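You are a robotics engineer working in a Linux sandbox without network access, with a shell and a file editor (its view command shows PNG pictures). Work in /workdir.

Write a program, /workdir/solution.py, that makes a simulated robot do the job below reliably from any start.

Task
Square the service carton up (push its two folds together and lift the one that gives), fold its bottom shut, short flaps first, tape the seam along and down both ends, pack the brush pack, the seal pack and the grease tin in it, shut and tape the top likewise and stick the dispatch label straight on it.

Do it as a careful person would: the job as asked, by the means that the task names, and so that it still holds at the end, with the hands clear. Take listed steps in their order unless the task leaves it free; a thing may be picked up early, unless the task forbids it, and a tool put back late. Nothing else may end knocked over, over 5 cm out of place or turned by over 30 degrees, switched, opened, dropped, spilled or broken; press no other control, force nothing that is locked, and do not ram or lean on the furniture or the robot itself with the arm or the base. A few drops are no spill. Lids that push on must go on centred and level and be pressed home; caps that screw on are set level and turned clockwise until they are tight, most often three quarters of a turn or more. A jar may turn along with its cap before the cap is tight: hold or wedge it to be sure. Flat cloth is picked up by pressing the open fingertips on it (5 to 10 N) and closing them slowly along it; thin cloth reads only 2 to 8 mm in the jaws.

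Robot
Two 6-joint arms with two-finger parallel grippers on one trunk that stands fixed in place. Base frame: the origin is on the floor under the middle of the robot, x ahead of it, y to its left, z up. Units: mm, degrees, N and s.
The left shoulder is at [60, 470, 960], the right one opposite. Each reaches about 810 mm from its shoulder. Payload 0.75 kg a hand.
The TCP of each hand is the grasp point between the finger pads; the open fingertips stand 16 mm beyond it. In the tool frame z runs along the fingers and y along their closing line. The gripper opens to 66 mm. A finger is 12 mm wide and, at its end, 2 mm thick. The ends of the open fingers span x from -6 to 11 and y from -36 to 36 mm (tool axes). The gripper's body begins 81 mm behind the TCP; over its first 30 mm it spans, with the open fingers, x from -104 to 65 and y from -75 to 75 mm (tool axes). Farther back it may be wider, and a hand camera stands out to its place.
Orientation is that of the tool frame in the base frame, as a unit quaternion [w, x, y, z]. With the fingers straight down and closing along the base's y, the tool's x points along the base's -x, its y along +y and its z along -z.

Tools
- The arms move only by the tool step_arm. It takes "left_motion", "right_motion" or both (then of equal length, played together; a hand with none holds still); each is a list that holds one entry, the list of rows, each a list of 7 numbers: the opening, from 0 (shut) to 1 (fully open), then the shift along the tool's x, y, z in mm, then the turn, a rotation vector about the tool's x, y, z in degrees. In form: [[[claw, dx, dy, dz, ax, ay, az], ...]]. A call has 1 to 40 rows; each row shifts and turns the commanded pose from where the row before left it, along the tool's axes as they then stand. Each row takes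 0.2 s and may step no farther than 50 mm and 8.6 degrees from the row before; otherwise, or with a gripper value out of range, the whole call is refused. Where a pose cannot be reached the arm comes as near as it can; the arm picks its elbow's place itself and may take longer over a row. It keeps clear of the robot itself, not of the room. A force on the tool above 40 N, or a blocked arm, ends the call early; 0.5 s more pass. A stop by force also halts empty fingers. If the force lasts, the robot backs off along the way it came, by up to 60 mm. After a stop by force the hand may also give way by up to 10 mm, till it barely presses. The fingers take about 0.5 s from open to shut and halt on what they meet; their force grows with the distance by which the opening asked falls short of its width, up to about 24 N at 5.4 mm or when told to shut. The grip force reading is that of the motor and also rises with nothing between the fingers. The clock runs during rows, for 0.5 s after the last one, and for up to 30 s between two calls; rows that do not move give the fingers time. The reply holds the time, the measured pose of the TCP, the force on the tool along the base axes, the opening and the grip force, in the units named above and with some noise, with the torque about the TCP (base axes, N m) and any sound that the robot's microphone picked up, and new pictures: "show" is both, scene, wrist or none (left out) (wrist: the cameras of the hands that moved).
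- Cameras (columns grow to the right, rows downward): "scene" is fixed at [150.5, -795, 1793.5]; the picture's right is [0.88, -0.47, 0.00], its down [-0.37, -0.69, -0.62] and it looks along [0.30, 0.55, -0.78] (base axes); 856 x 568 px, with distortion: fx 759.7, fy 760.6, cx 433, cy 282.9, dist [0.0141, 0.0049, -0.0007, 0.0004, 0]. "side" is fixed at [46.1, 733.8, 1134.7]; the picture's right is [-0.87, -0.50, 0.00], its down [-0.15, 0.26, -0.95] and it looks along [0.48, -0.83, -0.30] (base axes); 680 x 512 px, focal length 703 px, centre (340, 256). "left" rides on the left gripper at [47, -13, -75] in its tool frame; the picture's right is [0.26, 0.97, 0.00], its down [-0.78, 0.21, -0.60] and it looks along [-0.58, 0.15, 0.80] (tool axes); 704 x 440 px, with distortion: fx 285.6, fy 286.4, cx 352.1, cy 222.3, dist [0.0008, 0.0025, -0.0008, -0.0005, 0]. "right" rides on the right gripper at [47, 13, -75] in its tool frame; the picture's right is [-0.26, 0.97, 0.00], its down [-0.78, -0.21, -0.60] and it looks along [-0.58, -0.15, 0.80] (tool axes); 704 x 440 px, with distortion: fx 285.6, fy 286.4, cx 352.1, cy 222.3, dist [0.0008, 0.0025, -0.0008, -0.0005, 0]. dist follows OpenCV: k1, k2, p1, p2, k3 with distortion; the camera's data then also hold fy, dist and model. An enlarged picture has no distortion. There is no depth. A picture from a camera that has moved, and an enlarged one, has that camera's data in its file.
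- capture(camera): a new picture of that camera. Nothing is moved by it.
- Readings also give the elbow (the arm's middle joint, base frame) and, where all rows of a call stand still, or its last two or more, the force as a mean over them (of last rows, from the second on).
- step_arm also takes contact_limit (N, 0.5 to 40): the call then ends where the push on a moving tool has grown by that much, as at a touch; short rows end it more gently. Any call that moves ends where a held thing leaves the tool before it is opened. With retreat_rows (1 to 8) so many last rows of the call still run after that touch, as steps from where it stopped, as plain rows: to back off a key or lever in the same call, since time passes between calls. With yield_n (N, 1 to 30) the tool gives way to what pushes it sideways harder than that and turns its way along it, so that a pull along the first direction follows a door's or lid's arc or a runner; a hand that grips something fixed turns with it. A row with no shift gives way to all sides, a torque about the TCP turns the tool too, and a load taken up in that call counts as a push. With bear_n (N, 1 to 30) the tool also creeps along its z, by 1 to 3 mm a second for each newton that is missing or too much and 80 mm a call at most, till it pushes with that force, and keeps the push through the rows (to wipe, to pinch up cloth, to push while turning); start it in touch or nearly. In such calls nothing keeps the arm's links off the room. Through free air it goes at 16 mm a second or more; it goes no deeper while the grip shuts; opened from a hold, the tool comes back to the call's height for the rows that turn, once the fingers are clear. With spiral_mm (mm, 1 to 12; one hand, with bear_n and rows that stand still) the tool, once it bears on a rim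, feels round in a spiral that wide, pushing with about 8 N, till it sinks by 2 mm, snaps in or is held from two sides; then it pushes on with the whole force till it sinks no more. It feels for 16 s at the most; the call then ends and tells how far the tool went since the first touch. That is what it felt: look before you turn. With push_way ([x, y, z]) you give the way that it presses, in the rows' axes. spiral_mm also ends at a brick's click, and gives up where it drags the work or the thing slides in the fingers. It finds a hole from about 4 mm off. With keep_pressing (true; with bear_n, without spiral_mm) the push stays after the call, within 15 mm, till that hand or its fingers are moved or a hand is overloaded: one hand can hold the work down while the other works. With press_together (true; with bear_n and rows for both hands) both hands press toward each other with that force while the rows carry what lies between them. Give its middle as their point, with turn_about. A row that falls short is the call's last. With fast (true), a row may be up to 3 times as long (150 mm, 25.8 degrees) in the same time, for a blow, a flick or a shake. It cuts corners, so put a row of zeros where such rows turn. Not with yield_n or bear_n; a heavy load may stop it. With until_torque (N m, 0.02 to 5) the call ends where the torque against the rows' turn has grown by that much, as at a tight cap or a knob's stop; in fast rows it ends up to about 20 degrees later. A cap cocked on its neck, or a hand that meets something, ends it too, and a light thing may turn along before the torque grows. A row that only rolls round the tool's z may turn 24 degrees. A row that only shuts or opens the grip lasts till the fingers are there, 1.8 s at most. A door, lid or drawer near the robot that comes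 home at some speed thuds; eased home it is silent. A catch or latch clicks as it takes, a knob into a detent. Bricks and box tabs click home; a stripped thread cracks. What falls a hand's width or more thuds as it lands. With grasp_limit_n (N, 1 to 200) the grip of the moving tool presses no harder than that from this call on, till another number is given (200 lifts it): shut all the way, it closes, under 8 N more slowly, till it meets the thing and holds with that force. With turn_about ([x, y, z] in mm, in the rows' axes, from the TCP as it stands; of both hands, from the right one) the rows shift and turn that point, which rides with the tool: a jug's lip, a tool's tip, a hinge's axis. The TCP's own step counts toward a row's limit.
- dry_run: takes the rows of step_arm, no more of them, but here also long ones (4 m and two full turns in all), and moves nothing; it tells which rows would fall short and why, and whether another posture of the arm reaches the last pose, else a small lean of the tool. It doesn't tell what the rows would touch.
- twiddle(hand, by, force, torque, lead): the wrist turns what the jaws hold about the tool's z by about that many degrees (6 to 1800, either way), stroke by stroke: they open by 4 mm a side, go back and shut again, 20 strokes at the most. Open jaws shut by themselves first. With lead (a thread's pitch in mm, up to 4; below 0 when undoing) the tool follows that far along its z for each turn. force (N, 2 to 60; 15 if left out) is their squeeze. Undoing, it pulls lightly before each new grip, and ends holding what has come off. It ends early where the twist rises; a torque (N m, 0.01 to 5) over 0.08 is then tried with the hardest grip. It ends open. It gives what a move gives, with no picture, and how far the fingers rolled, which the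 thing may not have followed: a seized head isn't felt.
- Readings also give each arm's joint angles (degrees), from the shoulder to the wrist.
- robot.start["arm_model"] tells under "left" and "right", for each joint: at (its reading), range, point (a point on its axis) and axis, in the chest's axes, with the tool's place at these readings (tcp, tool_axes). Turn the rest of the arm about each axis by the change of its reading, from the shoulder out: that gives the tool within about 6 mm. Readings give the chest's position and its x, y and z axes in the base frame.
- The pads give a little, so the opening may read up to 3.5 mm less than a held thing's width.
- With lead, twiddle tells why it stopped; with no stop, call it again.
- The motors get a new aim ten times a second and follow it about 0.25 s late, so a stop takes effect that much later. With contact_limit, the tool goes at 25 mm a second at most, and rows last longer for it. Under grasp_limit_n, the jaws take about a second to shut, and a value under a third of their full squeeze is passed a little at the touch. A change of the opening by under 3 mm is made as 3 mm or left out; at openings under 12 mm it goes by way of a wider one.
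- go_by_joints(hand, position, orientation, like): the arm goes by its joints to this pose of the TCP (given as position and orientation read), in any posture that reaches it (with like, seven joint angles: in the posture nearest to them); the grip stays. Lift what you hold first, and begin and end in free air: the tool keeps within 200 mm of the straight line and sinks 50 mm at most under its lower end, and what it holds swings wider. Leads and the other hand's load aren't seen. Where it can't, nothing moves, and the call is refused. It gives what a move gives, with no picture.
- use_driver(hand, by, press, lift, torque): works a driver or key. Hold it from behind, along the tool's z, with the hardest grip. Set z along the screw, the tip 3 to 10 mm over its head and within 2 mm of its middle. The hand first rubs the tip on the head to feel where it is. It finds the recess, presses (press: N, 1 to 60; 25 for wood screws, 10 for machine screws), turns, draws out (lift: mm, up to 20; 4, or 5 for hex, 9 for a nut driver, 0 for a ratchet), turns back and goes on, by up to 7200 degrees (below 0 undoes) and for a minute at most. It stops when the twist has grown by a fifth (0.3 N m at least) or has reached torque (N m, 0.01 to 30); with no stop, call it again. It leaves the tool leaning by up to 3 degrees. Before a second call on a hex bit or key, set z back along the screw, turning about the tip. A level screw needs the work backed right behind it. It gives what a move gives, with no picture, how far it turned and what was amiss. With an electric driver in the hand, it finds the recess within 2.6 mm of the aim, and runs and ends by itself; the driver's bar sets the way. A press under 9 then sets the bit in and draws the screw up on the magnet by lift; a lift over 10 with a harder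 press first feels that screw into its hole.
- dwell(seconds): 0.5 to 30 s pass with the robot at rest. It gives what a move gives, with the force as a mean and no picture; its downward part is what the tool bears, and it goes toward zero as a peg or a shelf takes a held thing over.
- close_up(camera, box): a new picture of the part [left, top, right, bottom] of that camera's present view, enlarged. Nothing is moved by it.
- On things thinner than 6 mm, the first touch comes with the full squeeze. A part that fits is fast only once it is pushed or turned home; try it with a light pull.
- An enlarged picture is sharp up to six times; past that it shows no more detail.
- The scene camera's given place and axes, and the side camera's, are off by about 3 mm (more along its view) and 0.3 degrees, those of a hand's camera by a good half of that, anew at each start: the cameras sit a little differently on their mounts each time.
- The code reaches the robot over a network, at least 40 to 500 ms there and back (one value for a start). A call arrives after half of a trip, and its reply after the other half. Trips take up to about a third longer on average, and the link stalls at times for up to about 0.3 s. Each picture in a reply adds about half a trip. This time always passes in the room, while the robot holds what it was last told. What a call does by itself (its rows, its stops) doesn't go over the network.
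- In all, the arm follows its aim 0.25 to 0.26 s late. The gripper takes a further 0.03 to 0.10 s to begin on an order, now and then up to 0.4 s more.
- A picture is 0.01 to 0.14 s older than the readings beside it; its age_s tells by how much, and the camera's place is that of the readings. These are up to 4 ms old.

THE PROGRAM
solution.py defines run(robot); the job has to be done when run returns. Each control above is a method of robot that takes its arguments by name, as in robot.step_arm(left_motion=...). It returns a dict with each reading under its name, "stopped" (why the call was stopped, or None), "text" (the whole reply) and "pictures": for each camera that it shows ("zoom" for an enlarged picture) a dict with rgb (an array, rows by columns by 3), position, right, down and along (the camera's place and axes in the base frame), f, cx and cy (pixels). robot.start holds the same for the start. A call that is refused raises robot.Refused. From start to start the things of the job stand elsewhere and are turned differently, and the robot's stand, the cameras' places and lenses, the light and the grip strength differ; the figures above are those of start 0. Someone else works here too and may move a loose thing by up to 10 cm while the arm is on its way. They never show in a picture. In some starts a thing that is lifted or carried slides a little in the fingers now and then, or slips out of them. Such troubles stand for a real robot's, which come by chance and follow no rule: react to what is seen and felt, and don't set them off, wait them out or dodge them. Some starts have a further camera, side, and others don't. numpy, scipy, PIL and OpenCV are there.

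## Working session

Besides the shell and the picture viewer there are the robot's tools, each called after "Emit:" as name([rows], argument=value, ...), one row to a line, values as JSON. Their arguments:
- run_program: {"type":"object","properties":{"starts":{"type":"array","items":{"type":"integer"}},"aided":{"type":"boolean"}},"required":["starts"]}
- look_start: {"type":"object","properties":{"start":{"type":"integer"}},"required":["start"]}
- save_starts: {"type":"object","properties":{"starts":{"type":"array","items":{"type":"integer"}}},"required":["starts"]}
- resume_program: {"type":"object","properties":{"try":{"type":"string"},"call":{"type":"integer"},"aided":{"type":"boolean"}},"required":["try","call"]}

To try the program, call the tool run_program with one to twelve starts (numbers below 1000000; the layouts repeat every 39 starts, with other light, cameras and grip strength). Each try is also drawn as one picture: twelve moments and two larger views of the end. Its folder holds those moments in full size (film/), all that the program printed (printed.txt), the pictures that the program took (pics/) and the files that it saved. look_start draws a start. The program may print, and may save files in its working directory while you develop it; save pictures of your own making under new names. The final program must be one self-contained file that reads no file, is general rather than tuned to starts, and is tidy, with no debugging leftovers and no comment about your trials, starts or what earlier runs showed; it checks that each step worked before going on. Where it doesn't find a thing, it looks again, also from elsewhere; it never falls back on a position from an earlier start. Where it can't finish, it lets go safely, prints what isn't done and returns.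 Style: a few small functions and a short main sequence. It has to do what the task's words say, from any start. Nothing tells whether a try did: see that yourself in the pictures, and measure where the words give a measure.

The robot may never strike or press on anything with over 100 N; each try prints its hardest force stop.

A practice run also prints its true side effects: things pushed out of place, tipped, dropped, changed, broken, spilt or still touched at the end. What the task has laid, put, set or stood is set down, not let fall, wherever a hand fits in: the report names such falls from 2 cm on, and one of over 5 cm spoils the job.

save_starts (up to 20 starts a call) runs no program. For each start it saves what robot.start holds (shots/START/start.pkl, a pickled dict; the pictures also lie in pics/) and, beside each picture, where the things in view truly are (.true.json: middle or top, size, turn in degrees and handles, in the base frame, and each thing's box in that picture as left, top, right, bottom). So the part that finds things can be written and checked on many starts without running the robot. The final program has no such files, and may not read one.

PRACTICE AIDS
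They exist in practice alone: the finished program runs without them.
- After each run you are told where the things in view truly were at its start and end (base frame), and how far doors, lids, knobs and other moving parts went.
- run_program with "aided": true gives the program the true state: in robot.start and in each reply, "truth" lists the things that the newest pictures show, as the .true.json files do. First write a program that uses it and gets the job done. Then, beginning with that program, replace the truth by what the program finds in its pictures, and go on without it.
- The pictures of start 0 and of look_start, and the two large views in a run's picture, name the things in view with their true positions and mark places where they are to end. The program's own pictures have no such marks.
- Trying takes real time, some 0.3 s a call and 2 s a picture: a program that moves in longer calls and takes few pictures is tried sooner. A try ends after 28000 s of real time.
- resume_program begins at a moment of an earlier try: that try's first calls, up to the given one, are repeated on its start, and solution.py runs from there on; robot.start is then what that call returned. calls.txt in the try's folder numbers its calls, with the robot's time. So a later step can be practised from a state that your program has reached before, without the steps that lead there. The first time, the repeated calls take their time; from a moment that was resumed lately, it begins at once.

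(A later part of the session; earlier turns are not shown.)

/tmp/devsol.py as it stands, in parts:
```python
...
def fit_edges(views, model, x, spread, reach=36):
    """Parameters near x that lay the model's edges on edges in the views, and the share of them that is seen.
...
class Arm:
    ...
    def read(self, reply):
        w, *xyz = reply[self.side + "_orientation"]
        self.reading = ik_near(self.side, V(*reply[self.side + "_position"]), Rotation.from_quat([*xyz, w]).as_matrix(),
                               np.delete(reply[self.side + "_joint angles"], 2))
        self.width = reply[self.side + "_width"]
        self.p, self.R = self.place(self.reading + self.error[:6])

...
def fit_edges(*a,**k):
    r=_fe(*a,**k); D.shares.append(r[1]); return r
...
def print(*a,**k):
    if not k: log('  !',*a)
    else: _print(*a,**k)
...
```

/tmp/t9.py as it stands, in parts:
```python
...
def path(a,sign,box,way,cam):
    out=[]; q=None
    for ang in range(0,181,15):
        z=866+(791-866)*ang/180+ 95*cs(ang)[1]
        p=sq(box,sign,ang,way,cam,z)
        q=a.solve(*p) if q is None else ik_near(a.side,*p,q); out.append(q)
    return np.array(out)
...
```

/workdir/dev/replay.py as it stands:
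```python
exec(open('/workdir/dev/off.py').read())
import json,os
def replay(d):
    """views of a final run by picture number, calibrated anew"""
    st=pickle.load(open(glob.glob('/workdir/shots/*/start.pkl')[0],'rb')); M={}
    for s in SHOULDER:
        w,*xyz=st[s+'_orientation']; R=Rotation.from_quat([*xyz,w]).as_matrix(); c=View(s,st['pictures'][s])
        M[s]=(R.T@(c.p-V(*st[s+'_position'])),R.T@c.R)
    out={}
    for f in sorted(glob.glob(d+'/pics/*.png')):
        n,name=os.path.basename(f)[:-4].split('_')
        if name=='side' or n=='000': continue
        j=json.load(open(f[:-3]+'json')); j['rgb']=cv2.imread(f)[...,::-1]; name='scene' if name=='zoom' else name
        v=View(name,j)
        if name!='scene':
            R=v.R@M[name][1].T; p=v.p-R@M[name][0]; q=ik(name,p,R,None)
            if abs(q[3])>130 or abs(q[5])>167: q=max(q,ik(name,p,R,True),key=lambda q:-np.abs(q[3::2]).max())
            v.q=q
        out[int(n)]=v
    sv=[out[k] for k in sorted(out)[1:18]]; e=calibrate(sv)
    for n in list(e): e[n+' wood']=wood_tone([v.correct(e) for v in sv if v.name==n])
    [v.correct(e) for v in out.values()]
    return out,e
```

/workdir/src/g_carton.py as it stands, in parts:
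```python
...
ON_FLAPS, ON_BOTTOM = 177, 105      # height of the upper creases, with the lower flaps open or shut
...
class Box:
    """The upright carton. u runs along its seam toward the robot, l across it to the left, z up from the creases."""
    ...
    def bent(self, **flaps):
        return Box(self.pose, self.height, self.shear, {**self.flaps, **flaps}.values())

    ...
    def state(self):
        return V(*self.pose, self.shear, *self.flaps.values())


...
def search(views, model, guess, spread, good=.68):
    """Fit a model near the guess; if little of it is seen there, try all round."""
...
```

View /tmp/m.png

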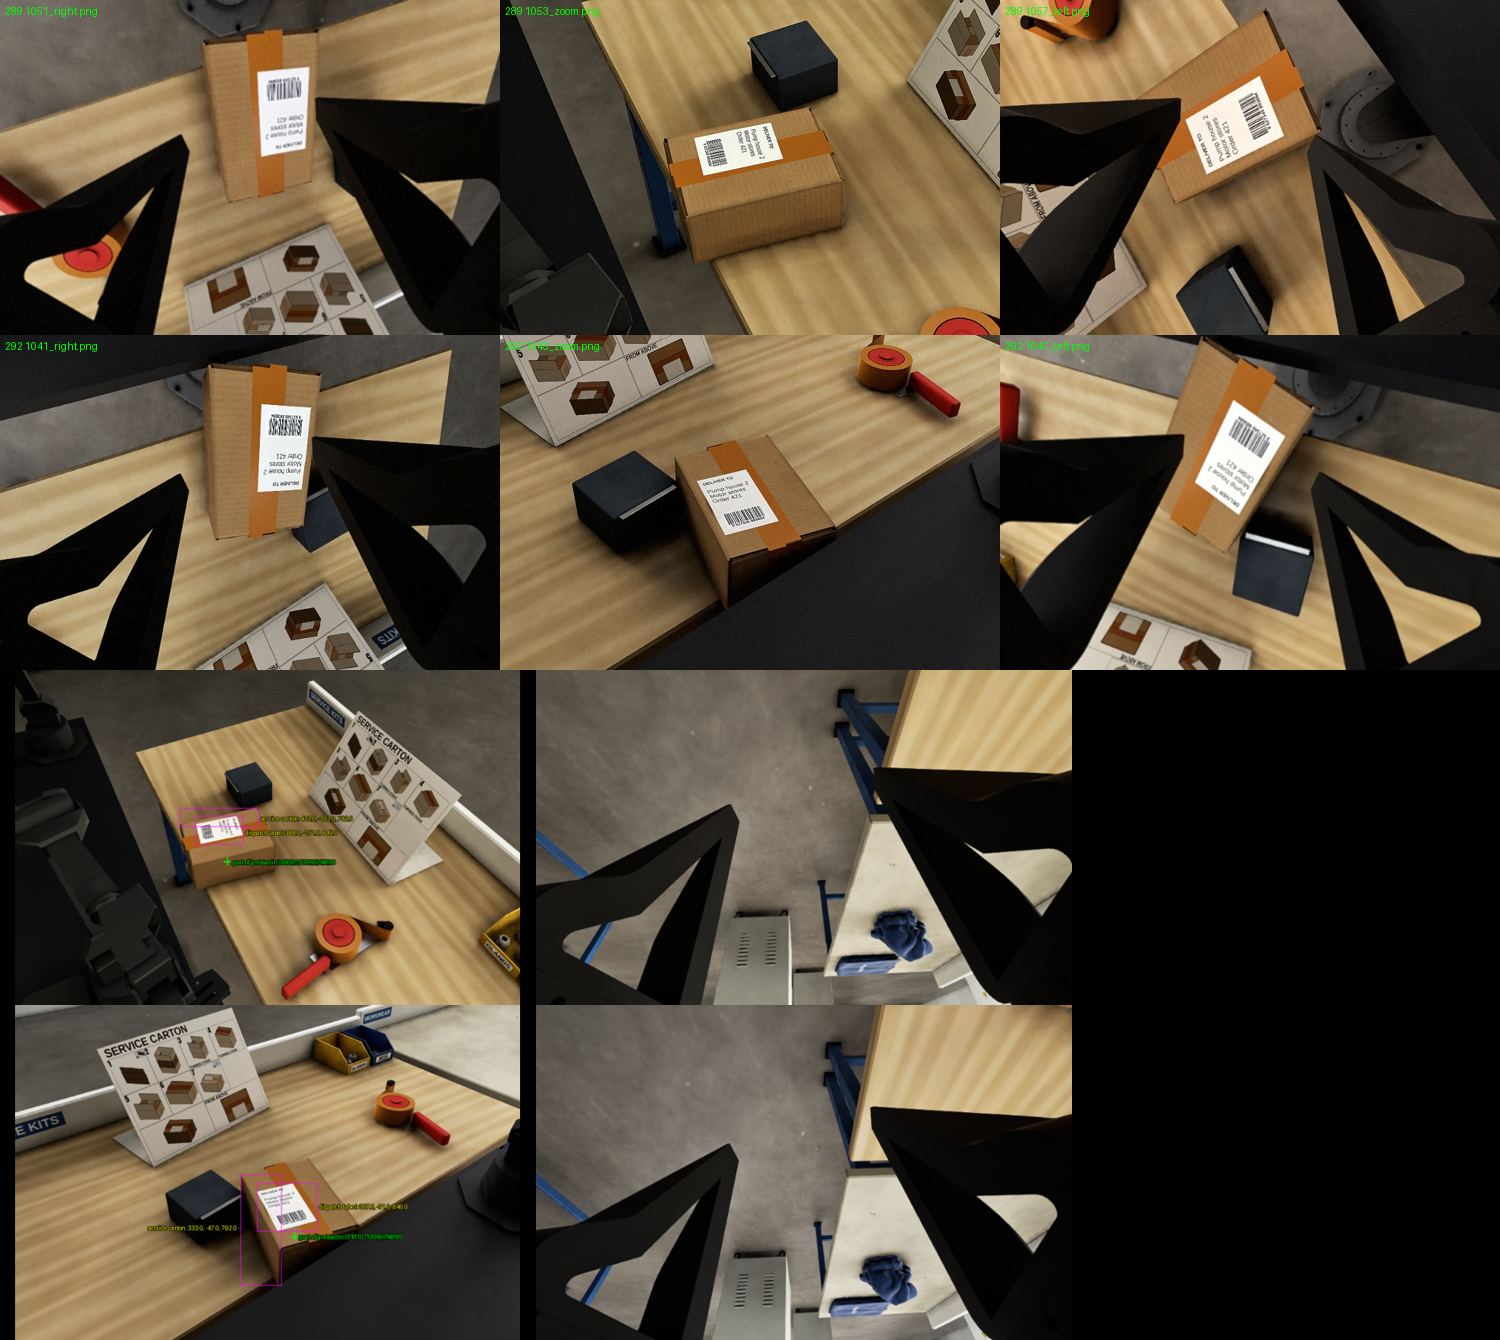

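Emit:
run_program(starts=[295,297,298,300,301,304])

```text
start 295: the program ran to its end; ended at 2441 s after 787 calls; force stops 0; side effects: none; picture: runs/118_start295/film.png
truly, at the start (base frame, mm): service carton middle [433.0, -195.0, 742.0], turned -102.0 degrees; brush pack middle [377.0, 53.0, 755.0], turned -129.0 degrees; service carton inside top [390.0, -186.0, 818.0], turned -102.0 degrees; seal pack middle [319.0, 177.0, 753.0], turned 153.0 degrees; grease tin middle [470.0, 257.0, 757.0], turned 161.0 degrees; dispatch label middle [533.0, 20.0, 815.0], turned -94.0 degrees; service carton back wall middle [402.0, -341.0, 751.0], turned to 178.0 degrees (shut 90.0, open 0.0); service carton back top flap middle [489.0, -360.0, 751.0], turned to 0.0 degrees (shut 90.0, open 0.0); service carton back bottom flap middle [315.0, -323.0, 751.0], turned to 0.0 degrees (shut 90.0, open 0.0); service carton right wall middle [395.0, -376.0, 744.0], turned to 2.0 degrees (shut 90.0, open 0.0); service carton left wall middle [441.0, -160.0, 748.0], turned to 2.0 degrees (shut 90.0, open 0.0); service carton front top flap middle [520.0, -213.0, 742.0], turned to 0.0 degrees (shut 90.0, open 0.0); service carton front bottom flap middle [347.0, -176.0, 742.0], turned to 0.0 degrees (shut 90.0, open 0.0); service carton right top flap middle [478.0, -393.0, 744.0], turned to -0.0 degrees (shut 90.0, open 0.0); service carton left top flap middle [524.0, -178.0, 748.0], turned to 0.0 degrees (shut 90.0, open 0.0); service carton right bottom flap middle [312.0, -358.0, 744.0], turned to -0.0 degrees (shut 90.0, open 0.0)
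truly, at the end (base frame, mm): service carton middle [365.0, -82.0, 792.0], turned -10.0 degrees; brush pack middle [289.0, -132.0, 762.0], turned -94.0 degrees; service carton inside top [352.0, -158.0, 748.0], turned -10.0 degrees; seal pack middle [421.0, -139.0, 760.0], turned -98.0 degrees; grease tin middle [357.0, -123.0, 760.0], turned -58.0 degrees; dispatch label middle [344.0, -129.0, 845.0], turned -100.0 degrees
truly, parts that move: service carton back wall turns from 90 (shut) to 0 (open) degrees: 178 at the start, 49.8 to 178 on the way, 91.2 at the end; service carton back top flap turns from 90 (shut) to 0 (open) degrees: 0 at the start, -49.4 to 90.4 on the way, 90.1 at the end; service carton back bottom flap turns from 90 (shut) to 0 (open) degrees: 0 at the start, -17.7 to 90.3 on the way, 90 at the end; service carton right wall turns from 90 (shut) to 0 (open) degrees: 2 at the start, 2 to 130.2 on the way, 88.8 at the end; service carton left wall turns from 90 (shut) to 0 (open) degrees: 2 at the start, 2 to 130.2 on the way, 88.8 at the end; service carton front top flap turns from 90 (shut) to 0 (open) degrees: 0 at the start, -57.8 to 90.4 on the way, 90.3 at the end; service carton front bottom flap turns from 90 (shut) to 0 (open) degrees: 0 at the start, -1.5 to 90.3 on the way, 90 at the end; service carton right top flap turns from 90 (shut) to 0 (open) degrees: -0 at the start, -0 to 131.7 on the way, 90 at the end
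The carton is packed, taped and labelled.

start 297: the program ran to its end; ended at 2684 s after 802 calls; force stops 0; side effects: none; picture: runs/118_start297/film.png
truly, at the start (base frame, mm): service carton middle [341.0, -97.0, 742.0], turned -102.0 degrees; brush pack middle [293.0, 130.0, 755.0], turned -103.0 degrees; service carton inside top [298.0, -88.0, 818.0], turned -102.0 degrees; seal pack middle [423.0, 265.0, 753.0], turned 0.0 degrees; grease tin middle [454.0, 364.0, 757.0], turned -72.0 degrees; dispatch label middle [417.0, 146.0, 815.0], turned -108.0 degrees; service carton left wall middle [348.0, -62.0, 748.0], turned to 2.0 degrees (shut 90.0, open 0.0); service carton left top flap middle [432.0, -80.0, 748.0], turned to 0.0 degrees (shut 90.0, open 0.0); service carton left bottom flap middle [265.0, -45.0, 748.0], turned to 0.0 degrees (shut 90.0, open 0.0); service carton front top flap middle [428.0, -115.0, 742.0], turned to 0.0 degrees (shut 90.0, open 0.0); service carton front bottom flap middle [254.0, -79.0, 742.0], turned to 0.0 degrees (shut 90.0, open 0.0); service carton back wall middle [311.0, -244.0, 751.0], turned to 178.0 degrees (shut 90.0, open 0.0); service carton back top flap middle [398.0, -262.0, 751.0], turned to 0.0 degrees (shut 90.0, open 0.0); service carton back bottom flap middle [224.0, -226.0, 751.0], turned to 0.0 degrees (shut 90.0, open 0.0); label feeder middle [442.0, 138.0, 777.0], turned -108.0 degrees; service carton right wall middle [304.0, -278.0, 744.0], turned to 2.0 degrees (shut 90.0, open 0.0)
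truly, at the end (base frame, mm): service carton middle [360.0, -97.0, 792.0], turned -11.0 degrees; brush pack middle [288.0, -138.0, 762.0], turned 77.0 degrees; service carton inside top [345.0, -172.0, 748.0], turned -11.0 degrees; seal pack middle [414.0, -159.0, 760.0], turned -99.0 degrees; grease tin middle [352.0, -139.0, 760.0], turned 87.0 degrees; dispatch label middle [346.0, -145.0, 845.0], turned -101.0 degrees
truly, parts that move: service carton left wall turns from 90 (shut) to 0 (open) degrees: 2 at the start, 2 to 126.7 on the way, 88.9 at the end; service carton left top flap turns from 90 (shut) to 0 (open) degrees: 0 at the start, 0 to 133.3 on the way, 90 at the end; service carton left bottom flap turns from 90 (shut) to 0 (open) degrees: 0 at the start, 0 to 121.6 on the way, 89.7 at the end; service carton front top flap turns from 90 (shut) to 0 (open) degrees: 0 at the start, -48.6 to 90.4 on the way, 90.3 at the end; service carton front bottom flap turns from 90 (shut) to 0 (open) degrees: 0 at the start, -1 to 90.3 on the way, 90 at the end; service carton back wall turns from 90 (shut) to 0 (open) degrees: 178 at the start, 53.3 to 178 on the way, 91.1 at the end; service carton back top flap turns from 90 (shut) to 0 (open) degrees: 0 at the start, -46.3 to 90.3 on the way, 90.1 at the end; service carton back bottom flap turns from 90 (shut) to 0 (open) degrees: 0 at the start, -16.4 to 90.3 on the way, 90 at the end
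The carton is packed, taped and labelled.

start 298: the program ran to its end; ended at 3391 s after 1020 calls; force stops 0; side effects: none; picture: runs/118_start298/film.png
truly, at the start (base frame, mm): service carton middle [440.0, -175.0, 742.0], turned -90.0 degrees; brush pack middle [419.0, 259.0, 755.0], turned -136.0 degrees; service carton inside top [395.0, -175.0, 818.0], turned -90.0 degrees; seal pack middle [394.0, 10.0, 753.0], turned 10.0 degrees; grease tin middle [521.0, 164.0, 757.0], turned 105.0 degrees; dispatch label middle [490.0, 50.0, 815.0], turned -90.0 degrees; service carton front bottom flap middle [351.0, -175.0, 742.0], turned to 0.0 degrees (shut 90.0, open 0.0); service carton left bottom flap middle [355.0, -140.0, 748.0], turned to 0.0 degrees (shut 90.0, open 0.0); service carton left wall middle [440.0, -140.0, 748.0], turned to 2.0 degrees (shut 90.0, open 0.0); service carton back bottom flap middle [351.0, -325.0, 751.0], turned to 0.0 degrees (shut 90.0, open 0.0); service carton back wall middle [440.0, -325.0, 751.0], turned to 178.0 degrees (shut 90.0, open 0.0); label feeder middle [516.0, 50.0, 777.0], turned -90.0 degrees; service carton right bottom flap middle [355.0, -360.0, 744.0], turned to -0.0 degrees (shut 90.0, open 0.0); service carton left top flap middle [525.0, -140.0, 748.0], turned to 0.0 degrees (shut 90.0, open 0.0); service carton front top flap middle [529.0, -175.0, 742.0], turned to 0.0 degrees (shut 90.0, open 0.0); service carton right wall middle [440.0, -360.0, 744.0], turned to 2.0 degrees (shut 90.0, open 0.0)
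truly, at the end (base frame, mm): service carton middle [387.0, -254.0, 792.0], turned 10.0 degrees; brush pack middle [327.0, -326.0, 770.0], turned -78.0 degrees; service carton inside top [401.0, -330.0, 748.0], turned 10.0 degrees; seal pack middle [461.0, -285.0, 760.0], turned 91.0 degrees; grease tin middle [394.0, -282.0, 760.0], turned -72.0 degrees; dispatch label middle [490.0, 50.0, 815.0], turned -90.0 degrees; service carton back top flap middle [421.0, -424.0, 876.0], turned to -31.2 degrees (shut 90.0, open 0.0); service carton front top flap middle [382.0, -224.0, 866.0], turned to -53.1 degrees (shut 90.0, open 0.0); service carton left top flap middle [329.0, -342.0, 847.0], turned to 78.0 degrees (shut 90.0, open 0.0); service carton right top flap middle [476.0, -317.0, 847.0], turned to 77.8 degrees (shut 90.0, open 0.0); service carton back wall middle [417.0, -405.0, 793.0], turned to 91.4 degrees (shut 90.0, open 0.0); service carton left wall middle [292.0, -349.0, 792.0], turned to 88.6 degrees (shut 90.0, open 0.0); service carton right wall middle [512.0, -310.0, 792.0], turned to 88.6 degrees (shut 90.0, open 0.0); service carton back bottom flap middle [411.0, -367.0, 742.0], turned to 89.9 degrees (shut 90.0, open 0.0); service carton left bottom flap middle [330.0, -342.0, 746.0], turned to 89.7 degrees (shut 90.0, open 0.0); service carton right bottom flap middle [475.0, -317.0, 746.0], turned to 89.7 degrees (shut 90.0, open 0.0)
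truly, parts that move: service carton front bottom flap turns from 90 (shut) to 0 (open) degrees: 0 at the start, -1.4 to 90.3 on the way, 89.9 at the end; service carton left bottom flap turns from 90 (shut) to 0 (open) degrees: 0 at the start, 0 to 131.5 on the way, 89.7 at the end; service carton left wall turns from 90 (shut) to 0 (open) degrees: 2 at the start, 2 to 132.3 on the way, 88.6 at the end; service carton back bottom flap turns from 90 (shut) to 0 (open) degrees: 0 at the start, -8 to 90.4 on the way, 89.9 at the end; service carton back wall turns from 90 (shut) to 0 (open) degrees: 178 at the start, 47.7 to 178 on the way, 91.4 at the end; service carton right bottom flap turns from 90 (shut) to 0 (open) degrees: -0 at the start, -0 to 130.1 on the way, 89.7 at the end; service carton left top flap turns from 90 (shut) to 0 (open) degrees: 0 at the start, 0 to 129.3 on the way, 78 at the end; service carton front top flap turns from 90 (shut) to 0 (open) degrees: 0 at the start, -95.1 to 5.5 on the way, -53.1 at the end
the long flaps do not stay spread; trying again
the long flaps do not stay spread; trying again
the long flaps do not stay spread; trying again
a move was stopped: stopped in row 12 (right hand): the held thing left the tool; the commanded pose is now the measured one; trying again
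the brush pack has got out of reach; trying again
the left flap does not stay folded; trying again
the left flap does not stay folded; trying again
a move was stopped: out of reach; trying again
Stopped: the left arm cannot reach [ 335. -301.  914.]. Not done: folding the top's long flaps, taping the top, sticking the label on, drawing the hands back.

start 300: the program ran to its end; ended at 3052 s after 974 calls; force stops 0; side effects: none; picture: runs/118_start300/film.png
truly, at the start (base frame, mm): service carton middle [460.0, -240.0, 742.0], turned -61.0 degrees; brush pack middle [408.0, -65.0, 755.0], turned -16.0 degrees; service carton inside top [421.0, -262.0, 818.0], turned -61.0 degrees; seal pack middle [373.0, 60.0, 753.0], turned 151.0 degrees; grease tin middle [398.0, 201.0, 757.0], turned 18.0 degrees; dispatch label middle [601.0, -40.0, 815.0], turned -86.0 degrees; service carton left bottom flap middle [369.0, -251.0, 748.0], turned to 0.0 degrees (shut 90.0, open 0.0); service carton front bottom flap middle [383.0, -283.0, 742.0], turned to 0.0 degrees (shut 90.0, open 0.0); service carton left wall middle [443.0, -209.0, 748.0], turned to 2.0 degrees (shut 90.0, open 0.0); service carton left top flap middle [518.0, -168.0, 748.0], turned to 0.0 degrees (shut 90.0, open 0.0); service carton front top flap middle [538.0, -197.0, 742.0], turned to 0.0 degrees (shut 90.0, open 0.0); label feeder middle [627.0, -38.0, 777.0], turned -86.0 degrees; service carton back bottom flap middle [455.0, -414.0, 751.0], turned to 0.0 degrees (shut 90.0, open 0.0); service carton back wall middle [533.0, -371.0, 751.0], turned to 178.0 degrees (shut 90.0, open 0.0); service carton right bottom flap middle [476.0, -443.0, 744.0], turned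 to -0.0 degrees (shut 90.0, open 0.0); service carton right wall middle [550.0, -402.0, 744.0], turned to 2.0 degrees (shut 90.0, open 0.0)
truly, at the end (base frame, mm): service carton middle [435.0, -94.0, 792.0], turned -20.0 degrees; brush pack middle [338.0, -117.0, 762.0], turned 67.0 degrees; service carton inside top [409.0, -166.0, 748.0], turned -20.0 degrees; seal pack middle [469.0, -160.0, 760.0], turned -108.0 degrees; grease tin middle [407.0, -127.0, 762.0], turned 148.0 degrees; dispatch label middle [406.0, -134.0, 845.0], turned -112.0 degrees
truly, parts that move: service carton left bottom flap turns from 90 (shut) to 0 (open) degrees: 0 at the start, 0 to 128.8 on the way, 89.7 at the end; service carton front bottom flap turns from 90 (shut) to 0 (open) degrees: 0 at the start, -1.5 to 90.4 on the way, 90 at the end; service carton left wall turns from 90 (shut) to 0 (open) degrees: 2 at the start, 2 to 130.5 on the way, 89.7 at the end; service carton left top flap turns from 90 (shut) to 0 (open) degrees: 0 at the start, 0 to 137 on the way, 90.3 at the end; service carton front top flap turns from 90 (shut) to 0 (open) degrees: 0 at the start, -51 to 90.7 on the way, 90.4 at the end; service carton back bottom flap turns from 90 (shut) to 0 (open) degrees: 0 at the start, -17 to 90.4 on the way, 90 at the end; service carton back wall turns from 90 (shut) to 0 (open) degrees: 178 at the start, 49.5 to 178 on the way, 90.3 at the end; service carton right bottom flap turns from 90 (shut) to 0 (open) degrees: -0 at the start, -0 to 132.2 on the way, 89.7 at the end
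a move was stopped: stopped in row 1 (left hand): the held thing left the tool; the commanded pose is now the measured one; trying again
a move was stopped: stopped in row 4 (left hand): the held thing left the tool; the commanded pose is now the measured one; trying again
the left flap does not stay folded; trying again
The carton is packed, taped and labelled.

start 301: the program ran to its end; ended at 2571 s after 788 calls; force stops 0; side effects: none; picture: runs/118_start301/film.png
truly, at the start (base frame, mm): service carton middle [461.0, -168.0, 742.0], turned -60.0 degrees; brush pack middle [469.0, 47.0, 755.0], turned -105.0 degrees; service carton inside top [422.0, -190.0, 818.0], turned -60.0 degrees; seal pack middle [556.0, 233.0, 753.0], turned -166.0 degrees; grease tin middle [426.0, 234.0, 757.0], turned -128.0 degrees; dispatch label middle [564.0, 64.0, 815.0], turned -87.0 degrees; service carton left bottom flap middle [370.0, -180.0, 748.0], turned to 0.0 degrees (shut 90.0, open 0.0); service carton front bottom flap middle [384.0, -212.0, 742.0], turned to 0.0 degrees (shut 90.0, open 0.0); service carton left wall middle [444.0, -138.0, 748.0], turned to 2.0 degrees (shut 90.0, open 0.0); service carton back bottom flap middle [458.0, -343.0, 751.0], turned to 0.0 degrees (shut 90.0, open 0.0); service carton left top flap middle [518.0, -96.0, 748.0], turned to 0.0 degrees (shut 90.0, open 0.0); service carton front top flap middle [538.0, -125.0, 742.0], turned to 0.0 degrees (shut 90.0, open 0.0); service carton back wall middle [535.0, -299.0, 751.0], turned to 178.0 degrees (shut 90.0, open 0.0); service carton right bottom flap middle [478.0, -371.0, 744.0], turned to -0.0 degrees (shut 90.0, open 0.0); service carton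 right wall middle [552.0, -330.0, 744.0], turned to 2.0 degrees (shut 90.0, open 0.0)
truly, at the end (base frame, mm): service carton middle [431.0, -86.0, 792.0], turned -14.0 degrees; brush pack middle [355.0, -124.0, 762.0], turned -105.0 degrees; service carton inside top [412.0, -160.0, 748.0], turned -14.0 degrees; seal pack middle [480.0, -150.0, 760.0], turned -102.0 degrees; grease tin middle [420.0, -128.0, 760.0], turned 6.0 degrees; dispatch label middle [408.0, -128.0, 845.0], turned -104.0 degrees
truly, parts that move: service carton left bottom flap turns from 90 (shut) to 0 (open) degrees: 0 at the start, 0 to 122 on the way, 89.7 at the end; service carton front bottom flap turns from 90 (shut) to 0 (open) degrees: 0 at the start, -1.5 to 90.3 on the way, 90 at the end; service carton left wall turns from 90 (shut) to 0 (open) degrees: 2 at the start, 2 to 130.9 on the way, 88.8 at the end; service carton back bottom flap turns from 90 (shut) to 0 (open) degrees: 0 at the start, -16.6 to 90.3 on the way, 90 at the end; service carton left top flap turns from 90 (shut) to 0 (open) degrees: 0 at the start, 0 to 134.4 on the way, 90 at the end; service carton front top flap turns from 90 (shut) to 0 (open) degrees: 0 at the start, -48.5 to 90.3 on the way, 90.3 at the end; service carton back wall turns from 90 (shut) to 0 (open) degrees: 178 at the start, 49.1 to 178 on the way, 91.2 at the end; service carton right bottom flap turns from 90 (shut) to 0 (open) degrees: -0 at the start, -0 to 131.8 on the way, 89.7 at the end
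The carton is packed, taped and labelled.

start 304: the program ran to its end; ended at 2684 s after 806 calls; force stops 0; side effects: none; picture: runs/118_start304/film.png
truly, at the start (base frame, mm): service carton middle [438.0, -176.0, 742.0], turned -82.0 degrees; brush pack middle [317.0, 49.0, 755.0], turned 1.0 degrees; service carton inside top [394.0, -182.0, 818.0], turned -82.0 degrees; seal pack middle [314.0, 159.0, 753.0], turned -126.0 degrees; grease tin middle [422.0, 261.0, 757.0], turned -79.0 degrees; dispatch label middle [418.0, 96.0, 815.0], turned -82.0 degrees; service carton left bottom flap middle [349.0, -153.0, 748.0], turned to 0.0 degrees (shut 90.0, open 0.0); service carton front bottom flap middle [350.0, -189.0, 742.0], turned to 0.0 degrees (shut 90.0, open 0.0); service carton left wall middle [433.0, -141.0, 748.0], turned to 2.0 degrees (shut 90.0, open 0.0); label feeder middle [444.0, 99.0, 777.0], turned -82.0 degrees; service carton back bottom flap middle [372.0, -337.0, 751.0], turned to 0.0 degrees (shut 90.0, open 0.0); service carton back wall middle [460.0, -324.0, 751.0], turned to 178.0 degrees (shut 90.0, open 0.0); service carton left top flap middle [517.0, -129.0, 748.0], turned to 0.0 degrees (shut 90.0, open 0.0); service carton front top flap middle [526.0, -163.0, 742.0], turned to 0.0 degrees (shut 90.0, open 0.0); service carton right bottom flap middle [381.0, -371.0, 744.0], turned to -0.0 degrees (shut 90.0, open 0.0); service carton right wall middle [465.0, -359.0, 744.0], turned to 2.0 degrees (shut 90.0, open 0.0)
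truly, at the end (base frame, mm): service carton middle [357.0, -130.0, 792.0], turned -12.0 degrees; brush pack middle [283.0, -170.0, 762.0], turned 79.0 degrees; service carton inside top [341.0, -205.0, 748.0], turned -12.0 degrees; seal pack middle [419.0, -191.0, 760.0], turned -98.0 degrees; grease tin middle [349.0, -172.0, 760.0], turned 102.0 degrees; dispatch label middle [339.0, -176.0, 845.0], turned -101.0 degrees
truly, parts that move: service carton left bottom flap turns from 90 (shut) to 0 (open) degrees: 0 at the start, 0 to 131 on the way, 89.7 at the end; service carton front bottom flap turns from 90 (shut) to 0 (open) degrees: 0 at the start, -1.4 to 90.3 on the way, 90 at the end; service carton left wall turns from 90 (shut) to 0 (open) degrees: 2 at the start, 2 to 132.3 on the way, 88.6 at the end; service carton back bottom flap turns from 90 (shut) to 0 (open) degrees: 0 at the start, -15.5 to 90.3 on the way, 90 at the end; service carton back wall turns from 90 (shut) to 0 (open) degrees: 178 at the start, 47.7 to 178 on the way, 91.4 at the end; service carton left top flap turns from 90 (shut) to 0 (open) degrees: 0 at the start, 0 to 135.5 on the way, 90 at the end; service carton front top flap turns from 90 (shut) to 0 (open) degrees: 0 at the start, -46.3 to 90.4 on the way, 90.3 at the end; service carton right bottom flap turns from 90 (shut) to 0 (open) degrees: -0 at the start, -0 to 133.3 on the way, 89.7 at the end
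the brush pack is not in the hand; trying again
The carton is packed, taped and labelled.
```

```bash
cd /workdir; python3 - <<'EOF'
from PIL import Image, ImageDraw
import glob,os
W=Image.new('RGB',(1290,1430))
for k,s in enumerate((295,297,300,301,304)):
    fs=sorted(glob.glob(f'runs/118_start{s}/pics/*.png'),key=lambda f:int(os.path.basename(f).split('_')[0]))
    for j,f in enumerate(fs[-3:]):
        m=Image.open(f).convert('RGB').resize((430,286)); ImageDraw.Draw(m).text((5,5),f'{s}',fill=(0,255,0)); W.paste(m,(430*j,286*k))
W.save('/tmp/m.png')
fs=sorted(glob.glob('runs/118_start298/pics/*_zoom.png'),key=lambda f:int(os.path.basename(f).split('_')[0]))
fs=[f for f in fs if int(os.path.basename(f).split('_')[0])>380]
print(len(fs))
W=Image.new('RGB',(1500,200*((len(fs)+4)//5)))
for j,f in enumerate(fs):
    m=Image.open(f).convert('RGB').resize((300,200)); ImageDraw.Draw(m).text((5,5),os.path.basename(f)[:4],fill=(0,255,0)); W.paste(m,(300*(j%5),200*(j//5)))
W.save('/tmp/n.png')
EOF
```

```text
48
```

View /tmp/m.png

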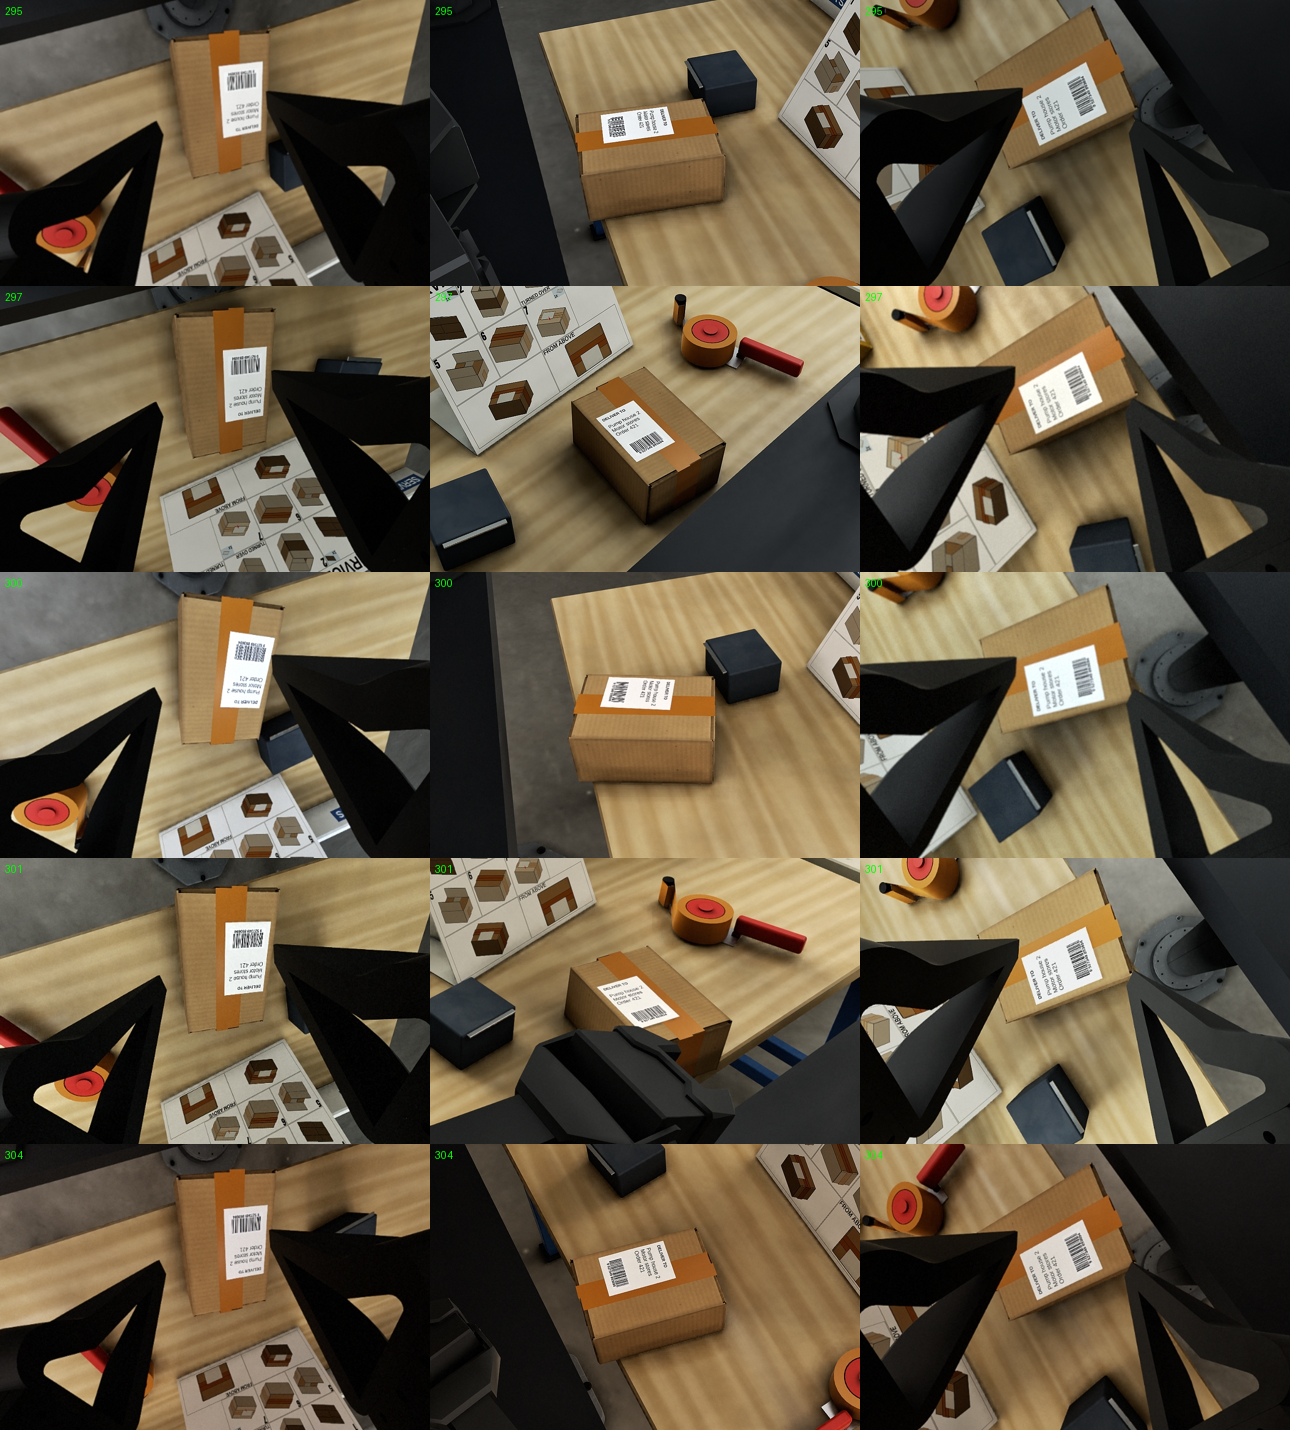

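View /tmp/n.png

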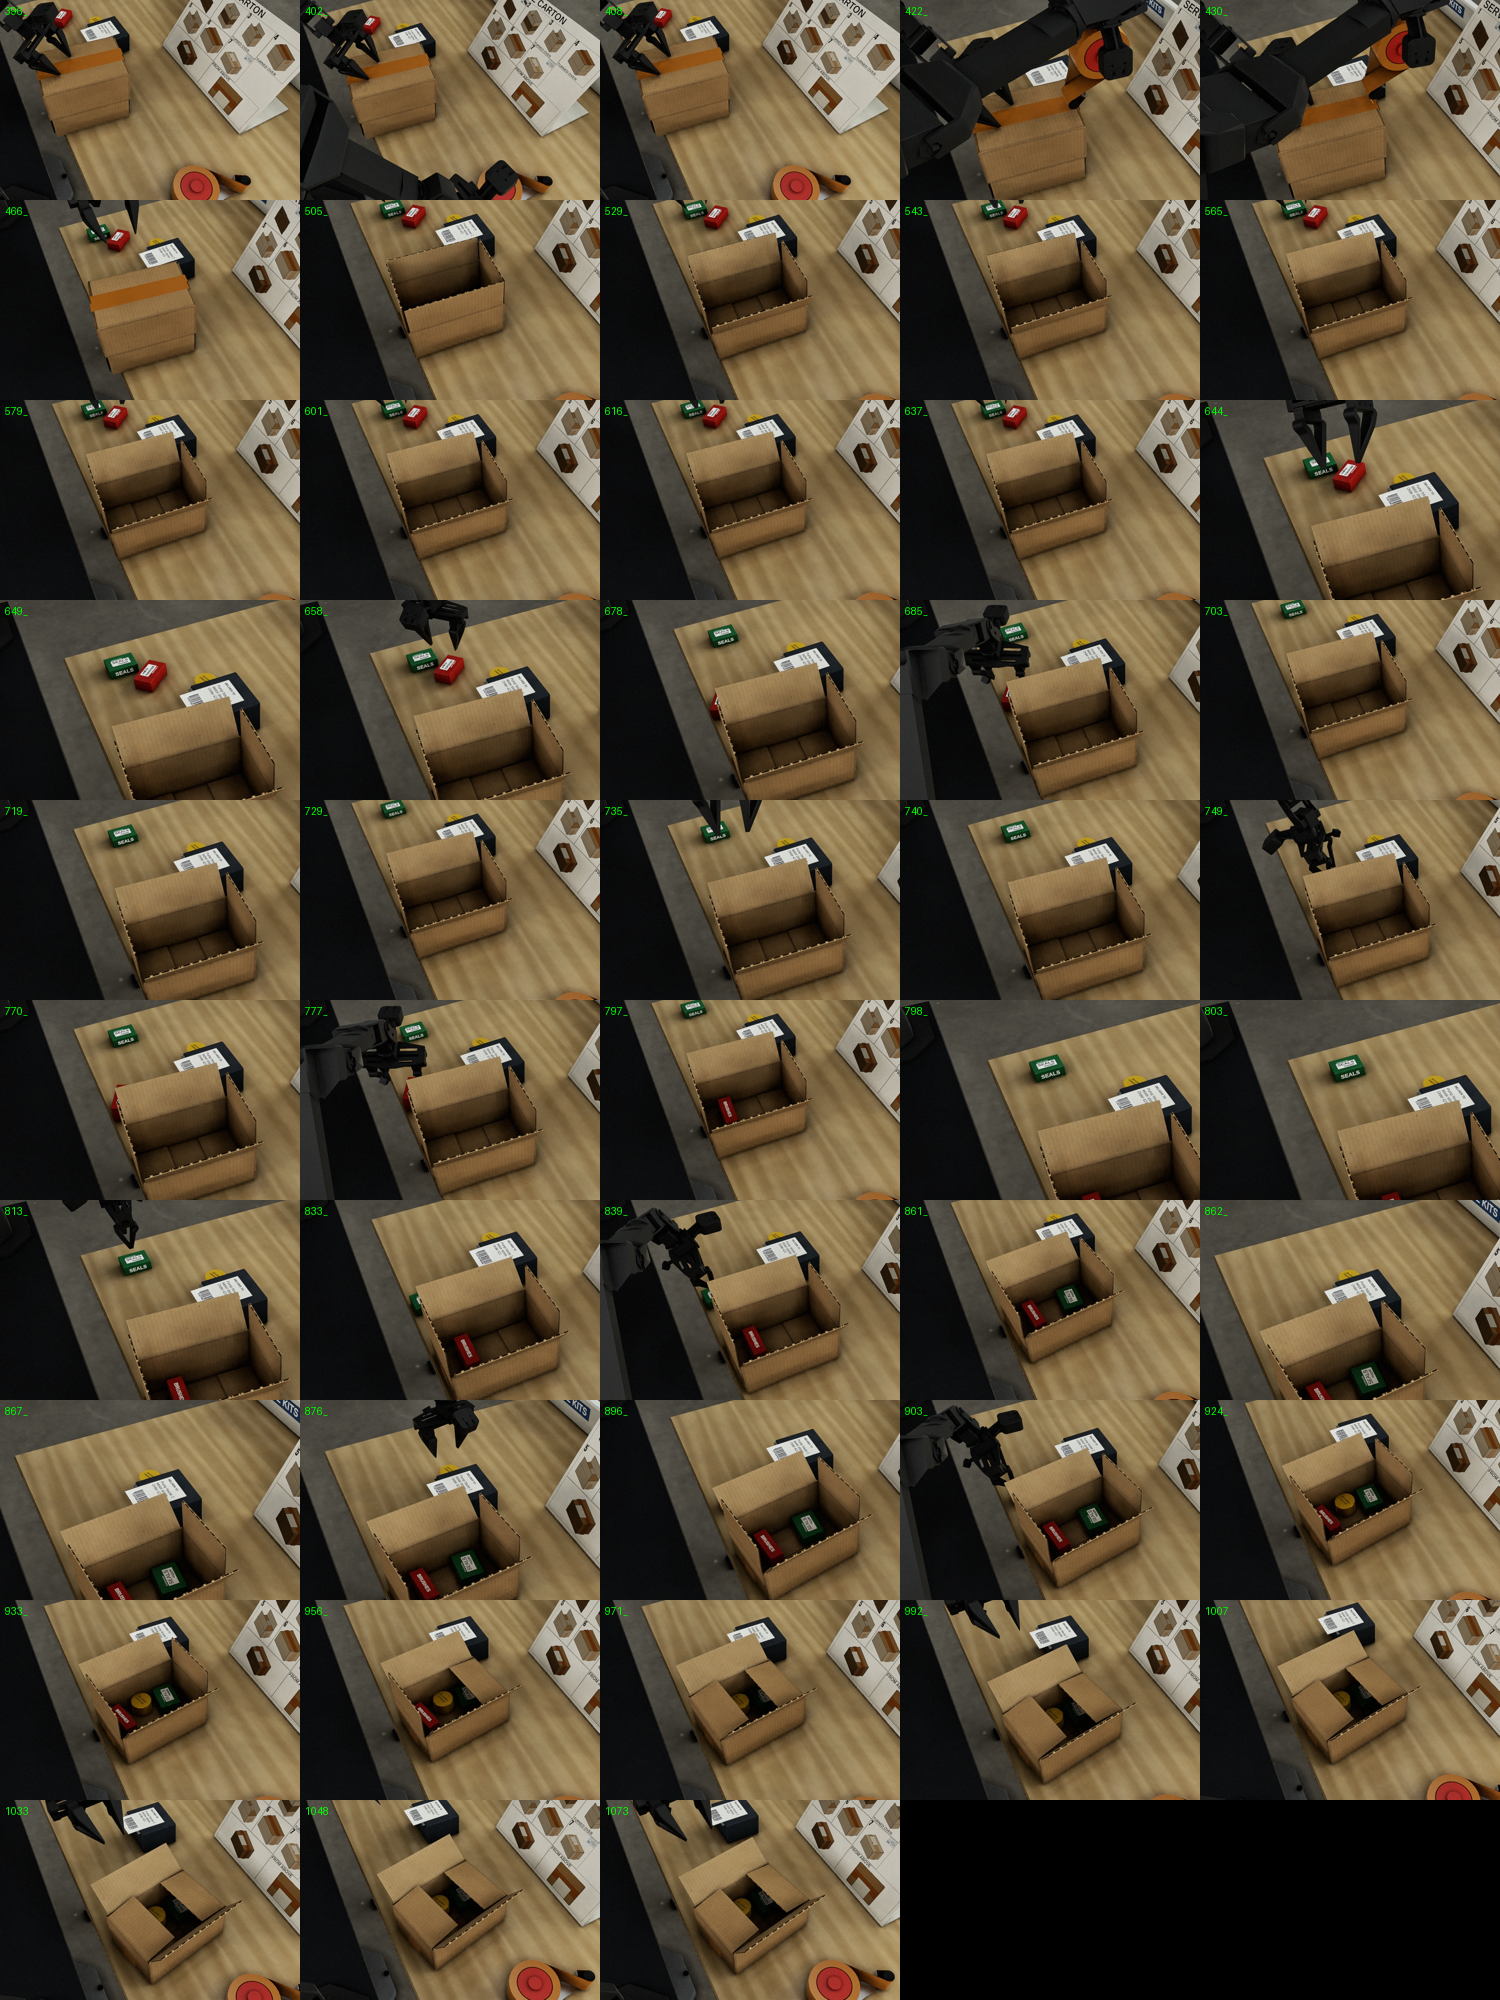

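```bash
cd /workdir && cat > /tmp/t.py <<'EOF'
exec(open('/workdir/dev/replay.py').read())
W,e=replay('/workdir/runs/118_start298'); K=sorted(W)
def trio(z): i=K.index(z); return [W[k] for k in K[i-1:i+2]]
spread=12,12,4,.3,8,8,8,8
b=Box((350,-175,169),ON_BOTTOM); x,s=search(trio(505),b.model,b.state(),spread); box=Box(x[:3],ON_BOTTOM,x[3],x[4:]); print(505,x,round(s,2))
for z,bent in((529,1),(543,0),(565,1),(579,0),(601,1),(616,0),(637,1)):
    views=trio(z); hoped=box.bent(left=-26,right=-26) if bent else box
    x,s=search(views,hoped.model,hoped.state(),spread); o=f'{z} hoped {x[5::2]} {s:.3f}'
    change=(hoped.state()-box.state())[4:]
    for k in np.linspace(0,1,int(np.ceil(np.abs(change).max()/27)),False):
        less=Box(x[:3],box.height,x[3],box.state()[4:]+k*change); f=fit_edges(views,less.model,less.state(),spread); o+=f' | less {f[0][5::2]} {f[1]:.3f}'
        x,s=max((x,s),f,key=lambda f:f[1])
    box=Box(x[:3],ON_BOTTOM,x[3],x[4:],views); print(o,x[:3])
EOF
python3 /tmp/t.py
```

```text
505 [ 365.9 -169.7  175.1   90.4   -0.6   -1.1   -2.1   -3.4] 0.91
529 hoped [-24.5 -29. ] 0.898 | less [-23.8  -0.6] 0.917 [ 367.5 -170.9  175.3]
543 hoped [-24.5  -0.4] 0.898 [ 367.  -171.2  175.4]
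565 hoped [-38.1 -32.9] 0.870 | less [-36.5  -1.2] 0.894 [ 367.8 -170.6  175.3]
579 hoped [-37.4  -0.1] 0.881 [ 367.1 -171.5  175.2]
601 hoped [-39.6 -33.9] 0.879 | less [-39.4   0.4] 0.881 [ 367.5 -173.4  174.6]
616 hoped [-39.6  -0.4] 0.890 [ 368.3 -173.1  174.8]
637 hoped [-39.7 -34.1] 0.890 | less [-38.6   0. ] 0.884 [ 368.4 -174.6  174.4]
```

```bash
cd /workdir && cmp solution.py bak/final_117.py && cmp solution.py runs/118_start304/solution.py && echo "same file as tried"; wc -l solution.py; grep -nE "^import|^from" solution.py; grep -nEi "open\(|pickle|truth|imread|imwrite|\.load|trial|earlier run|start [0-9]|layout|debug|TODO" solution.py; echo "--- prints"; grep -n "print(" solution.py | cut -c1-140; head -8 solution.py; tail -12 solution.py; python3 -m pyflakes solution.py 2>&1 | head -5
```

```text
same file as tried
1974 solution.py
2:import copy
3:import itertools
5:import cv2
6:import numpy as np
7:from scipy.optimize import least_squares
8:from scipy.spatial.transform import Rotation
--- prints
827:            print(f"{trouble}; looking again")
1639:            print(f"Not done: putting the tape gun back, as {trouble}.")
1905:        print("The label is on the carton, but not straight.")
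1928:                print(f"{trouble} while letting go")
1937:            print(f"{trouble}; trying again")
1971:        print("The carton is packed, taped and labelled.")
1974:        print(f"Stopped: {trouble}. Not done: {', '.join(step[0] for step in to_do)}.")
"""Erect, tape, pack, close and label the service carton."""
import copy
import itertools

import cv2
import numpy as np
from scipy.optimize import least_squares
from scipy.spatial.transform import Rotation

def run(robot):
    rig, to_do = Rig(robot), list(JOB)
    try:
        bench = survey(rig)
        while to_do:
            attempt(rig, bench, *to_do[0][1:])
            to_do.pop(0)
        print("The carton is packed, taped and labelled.")
    except Failed as trouble:
        let_go(rig)
        print(f"Stopped: {trouble}. Not done: {', '.join(step[0] for step in to_do)}.")
python3.13: No module named pyflakes
```

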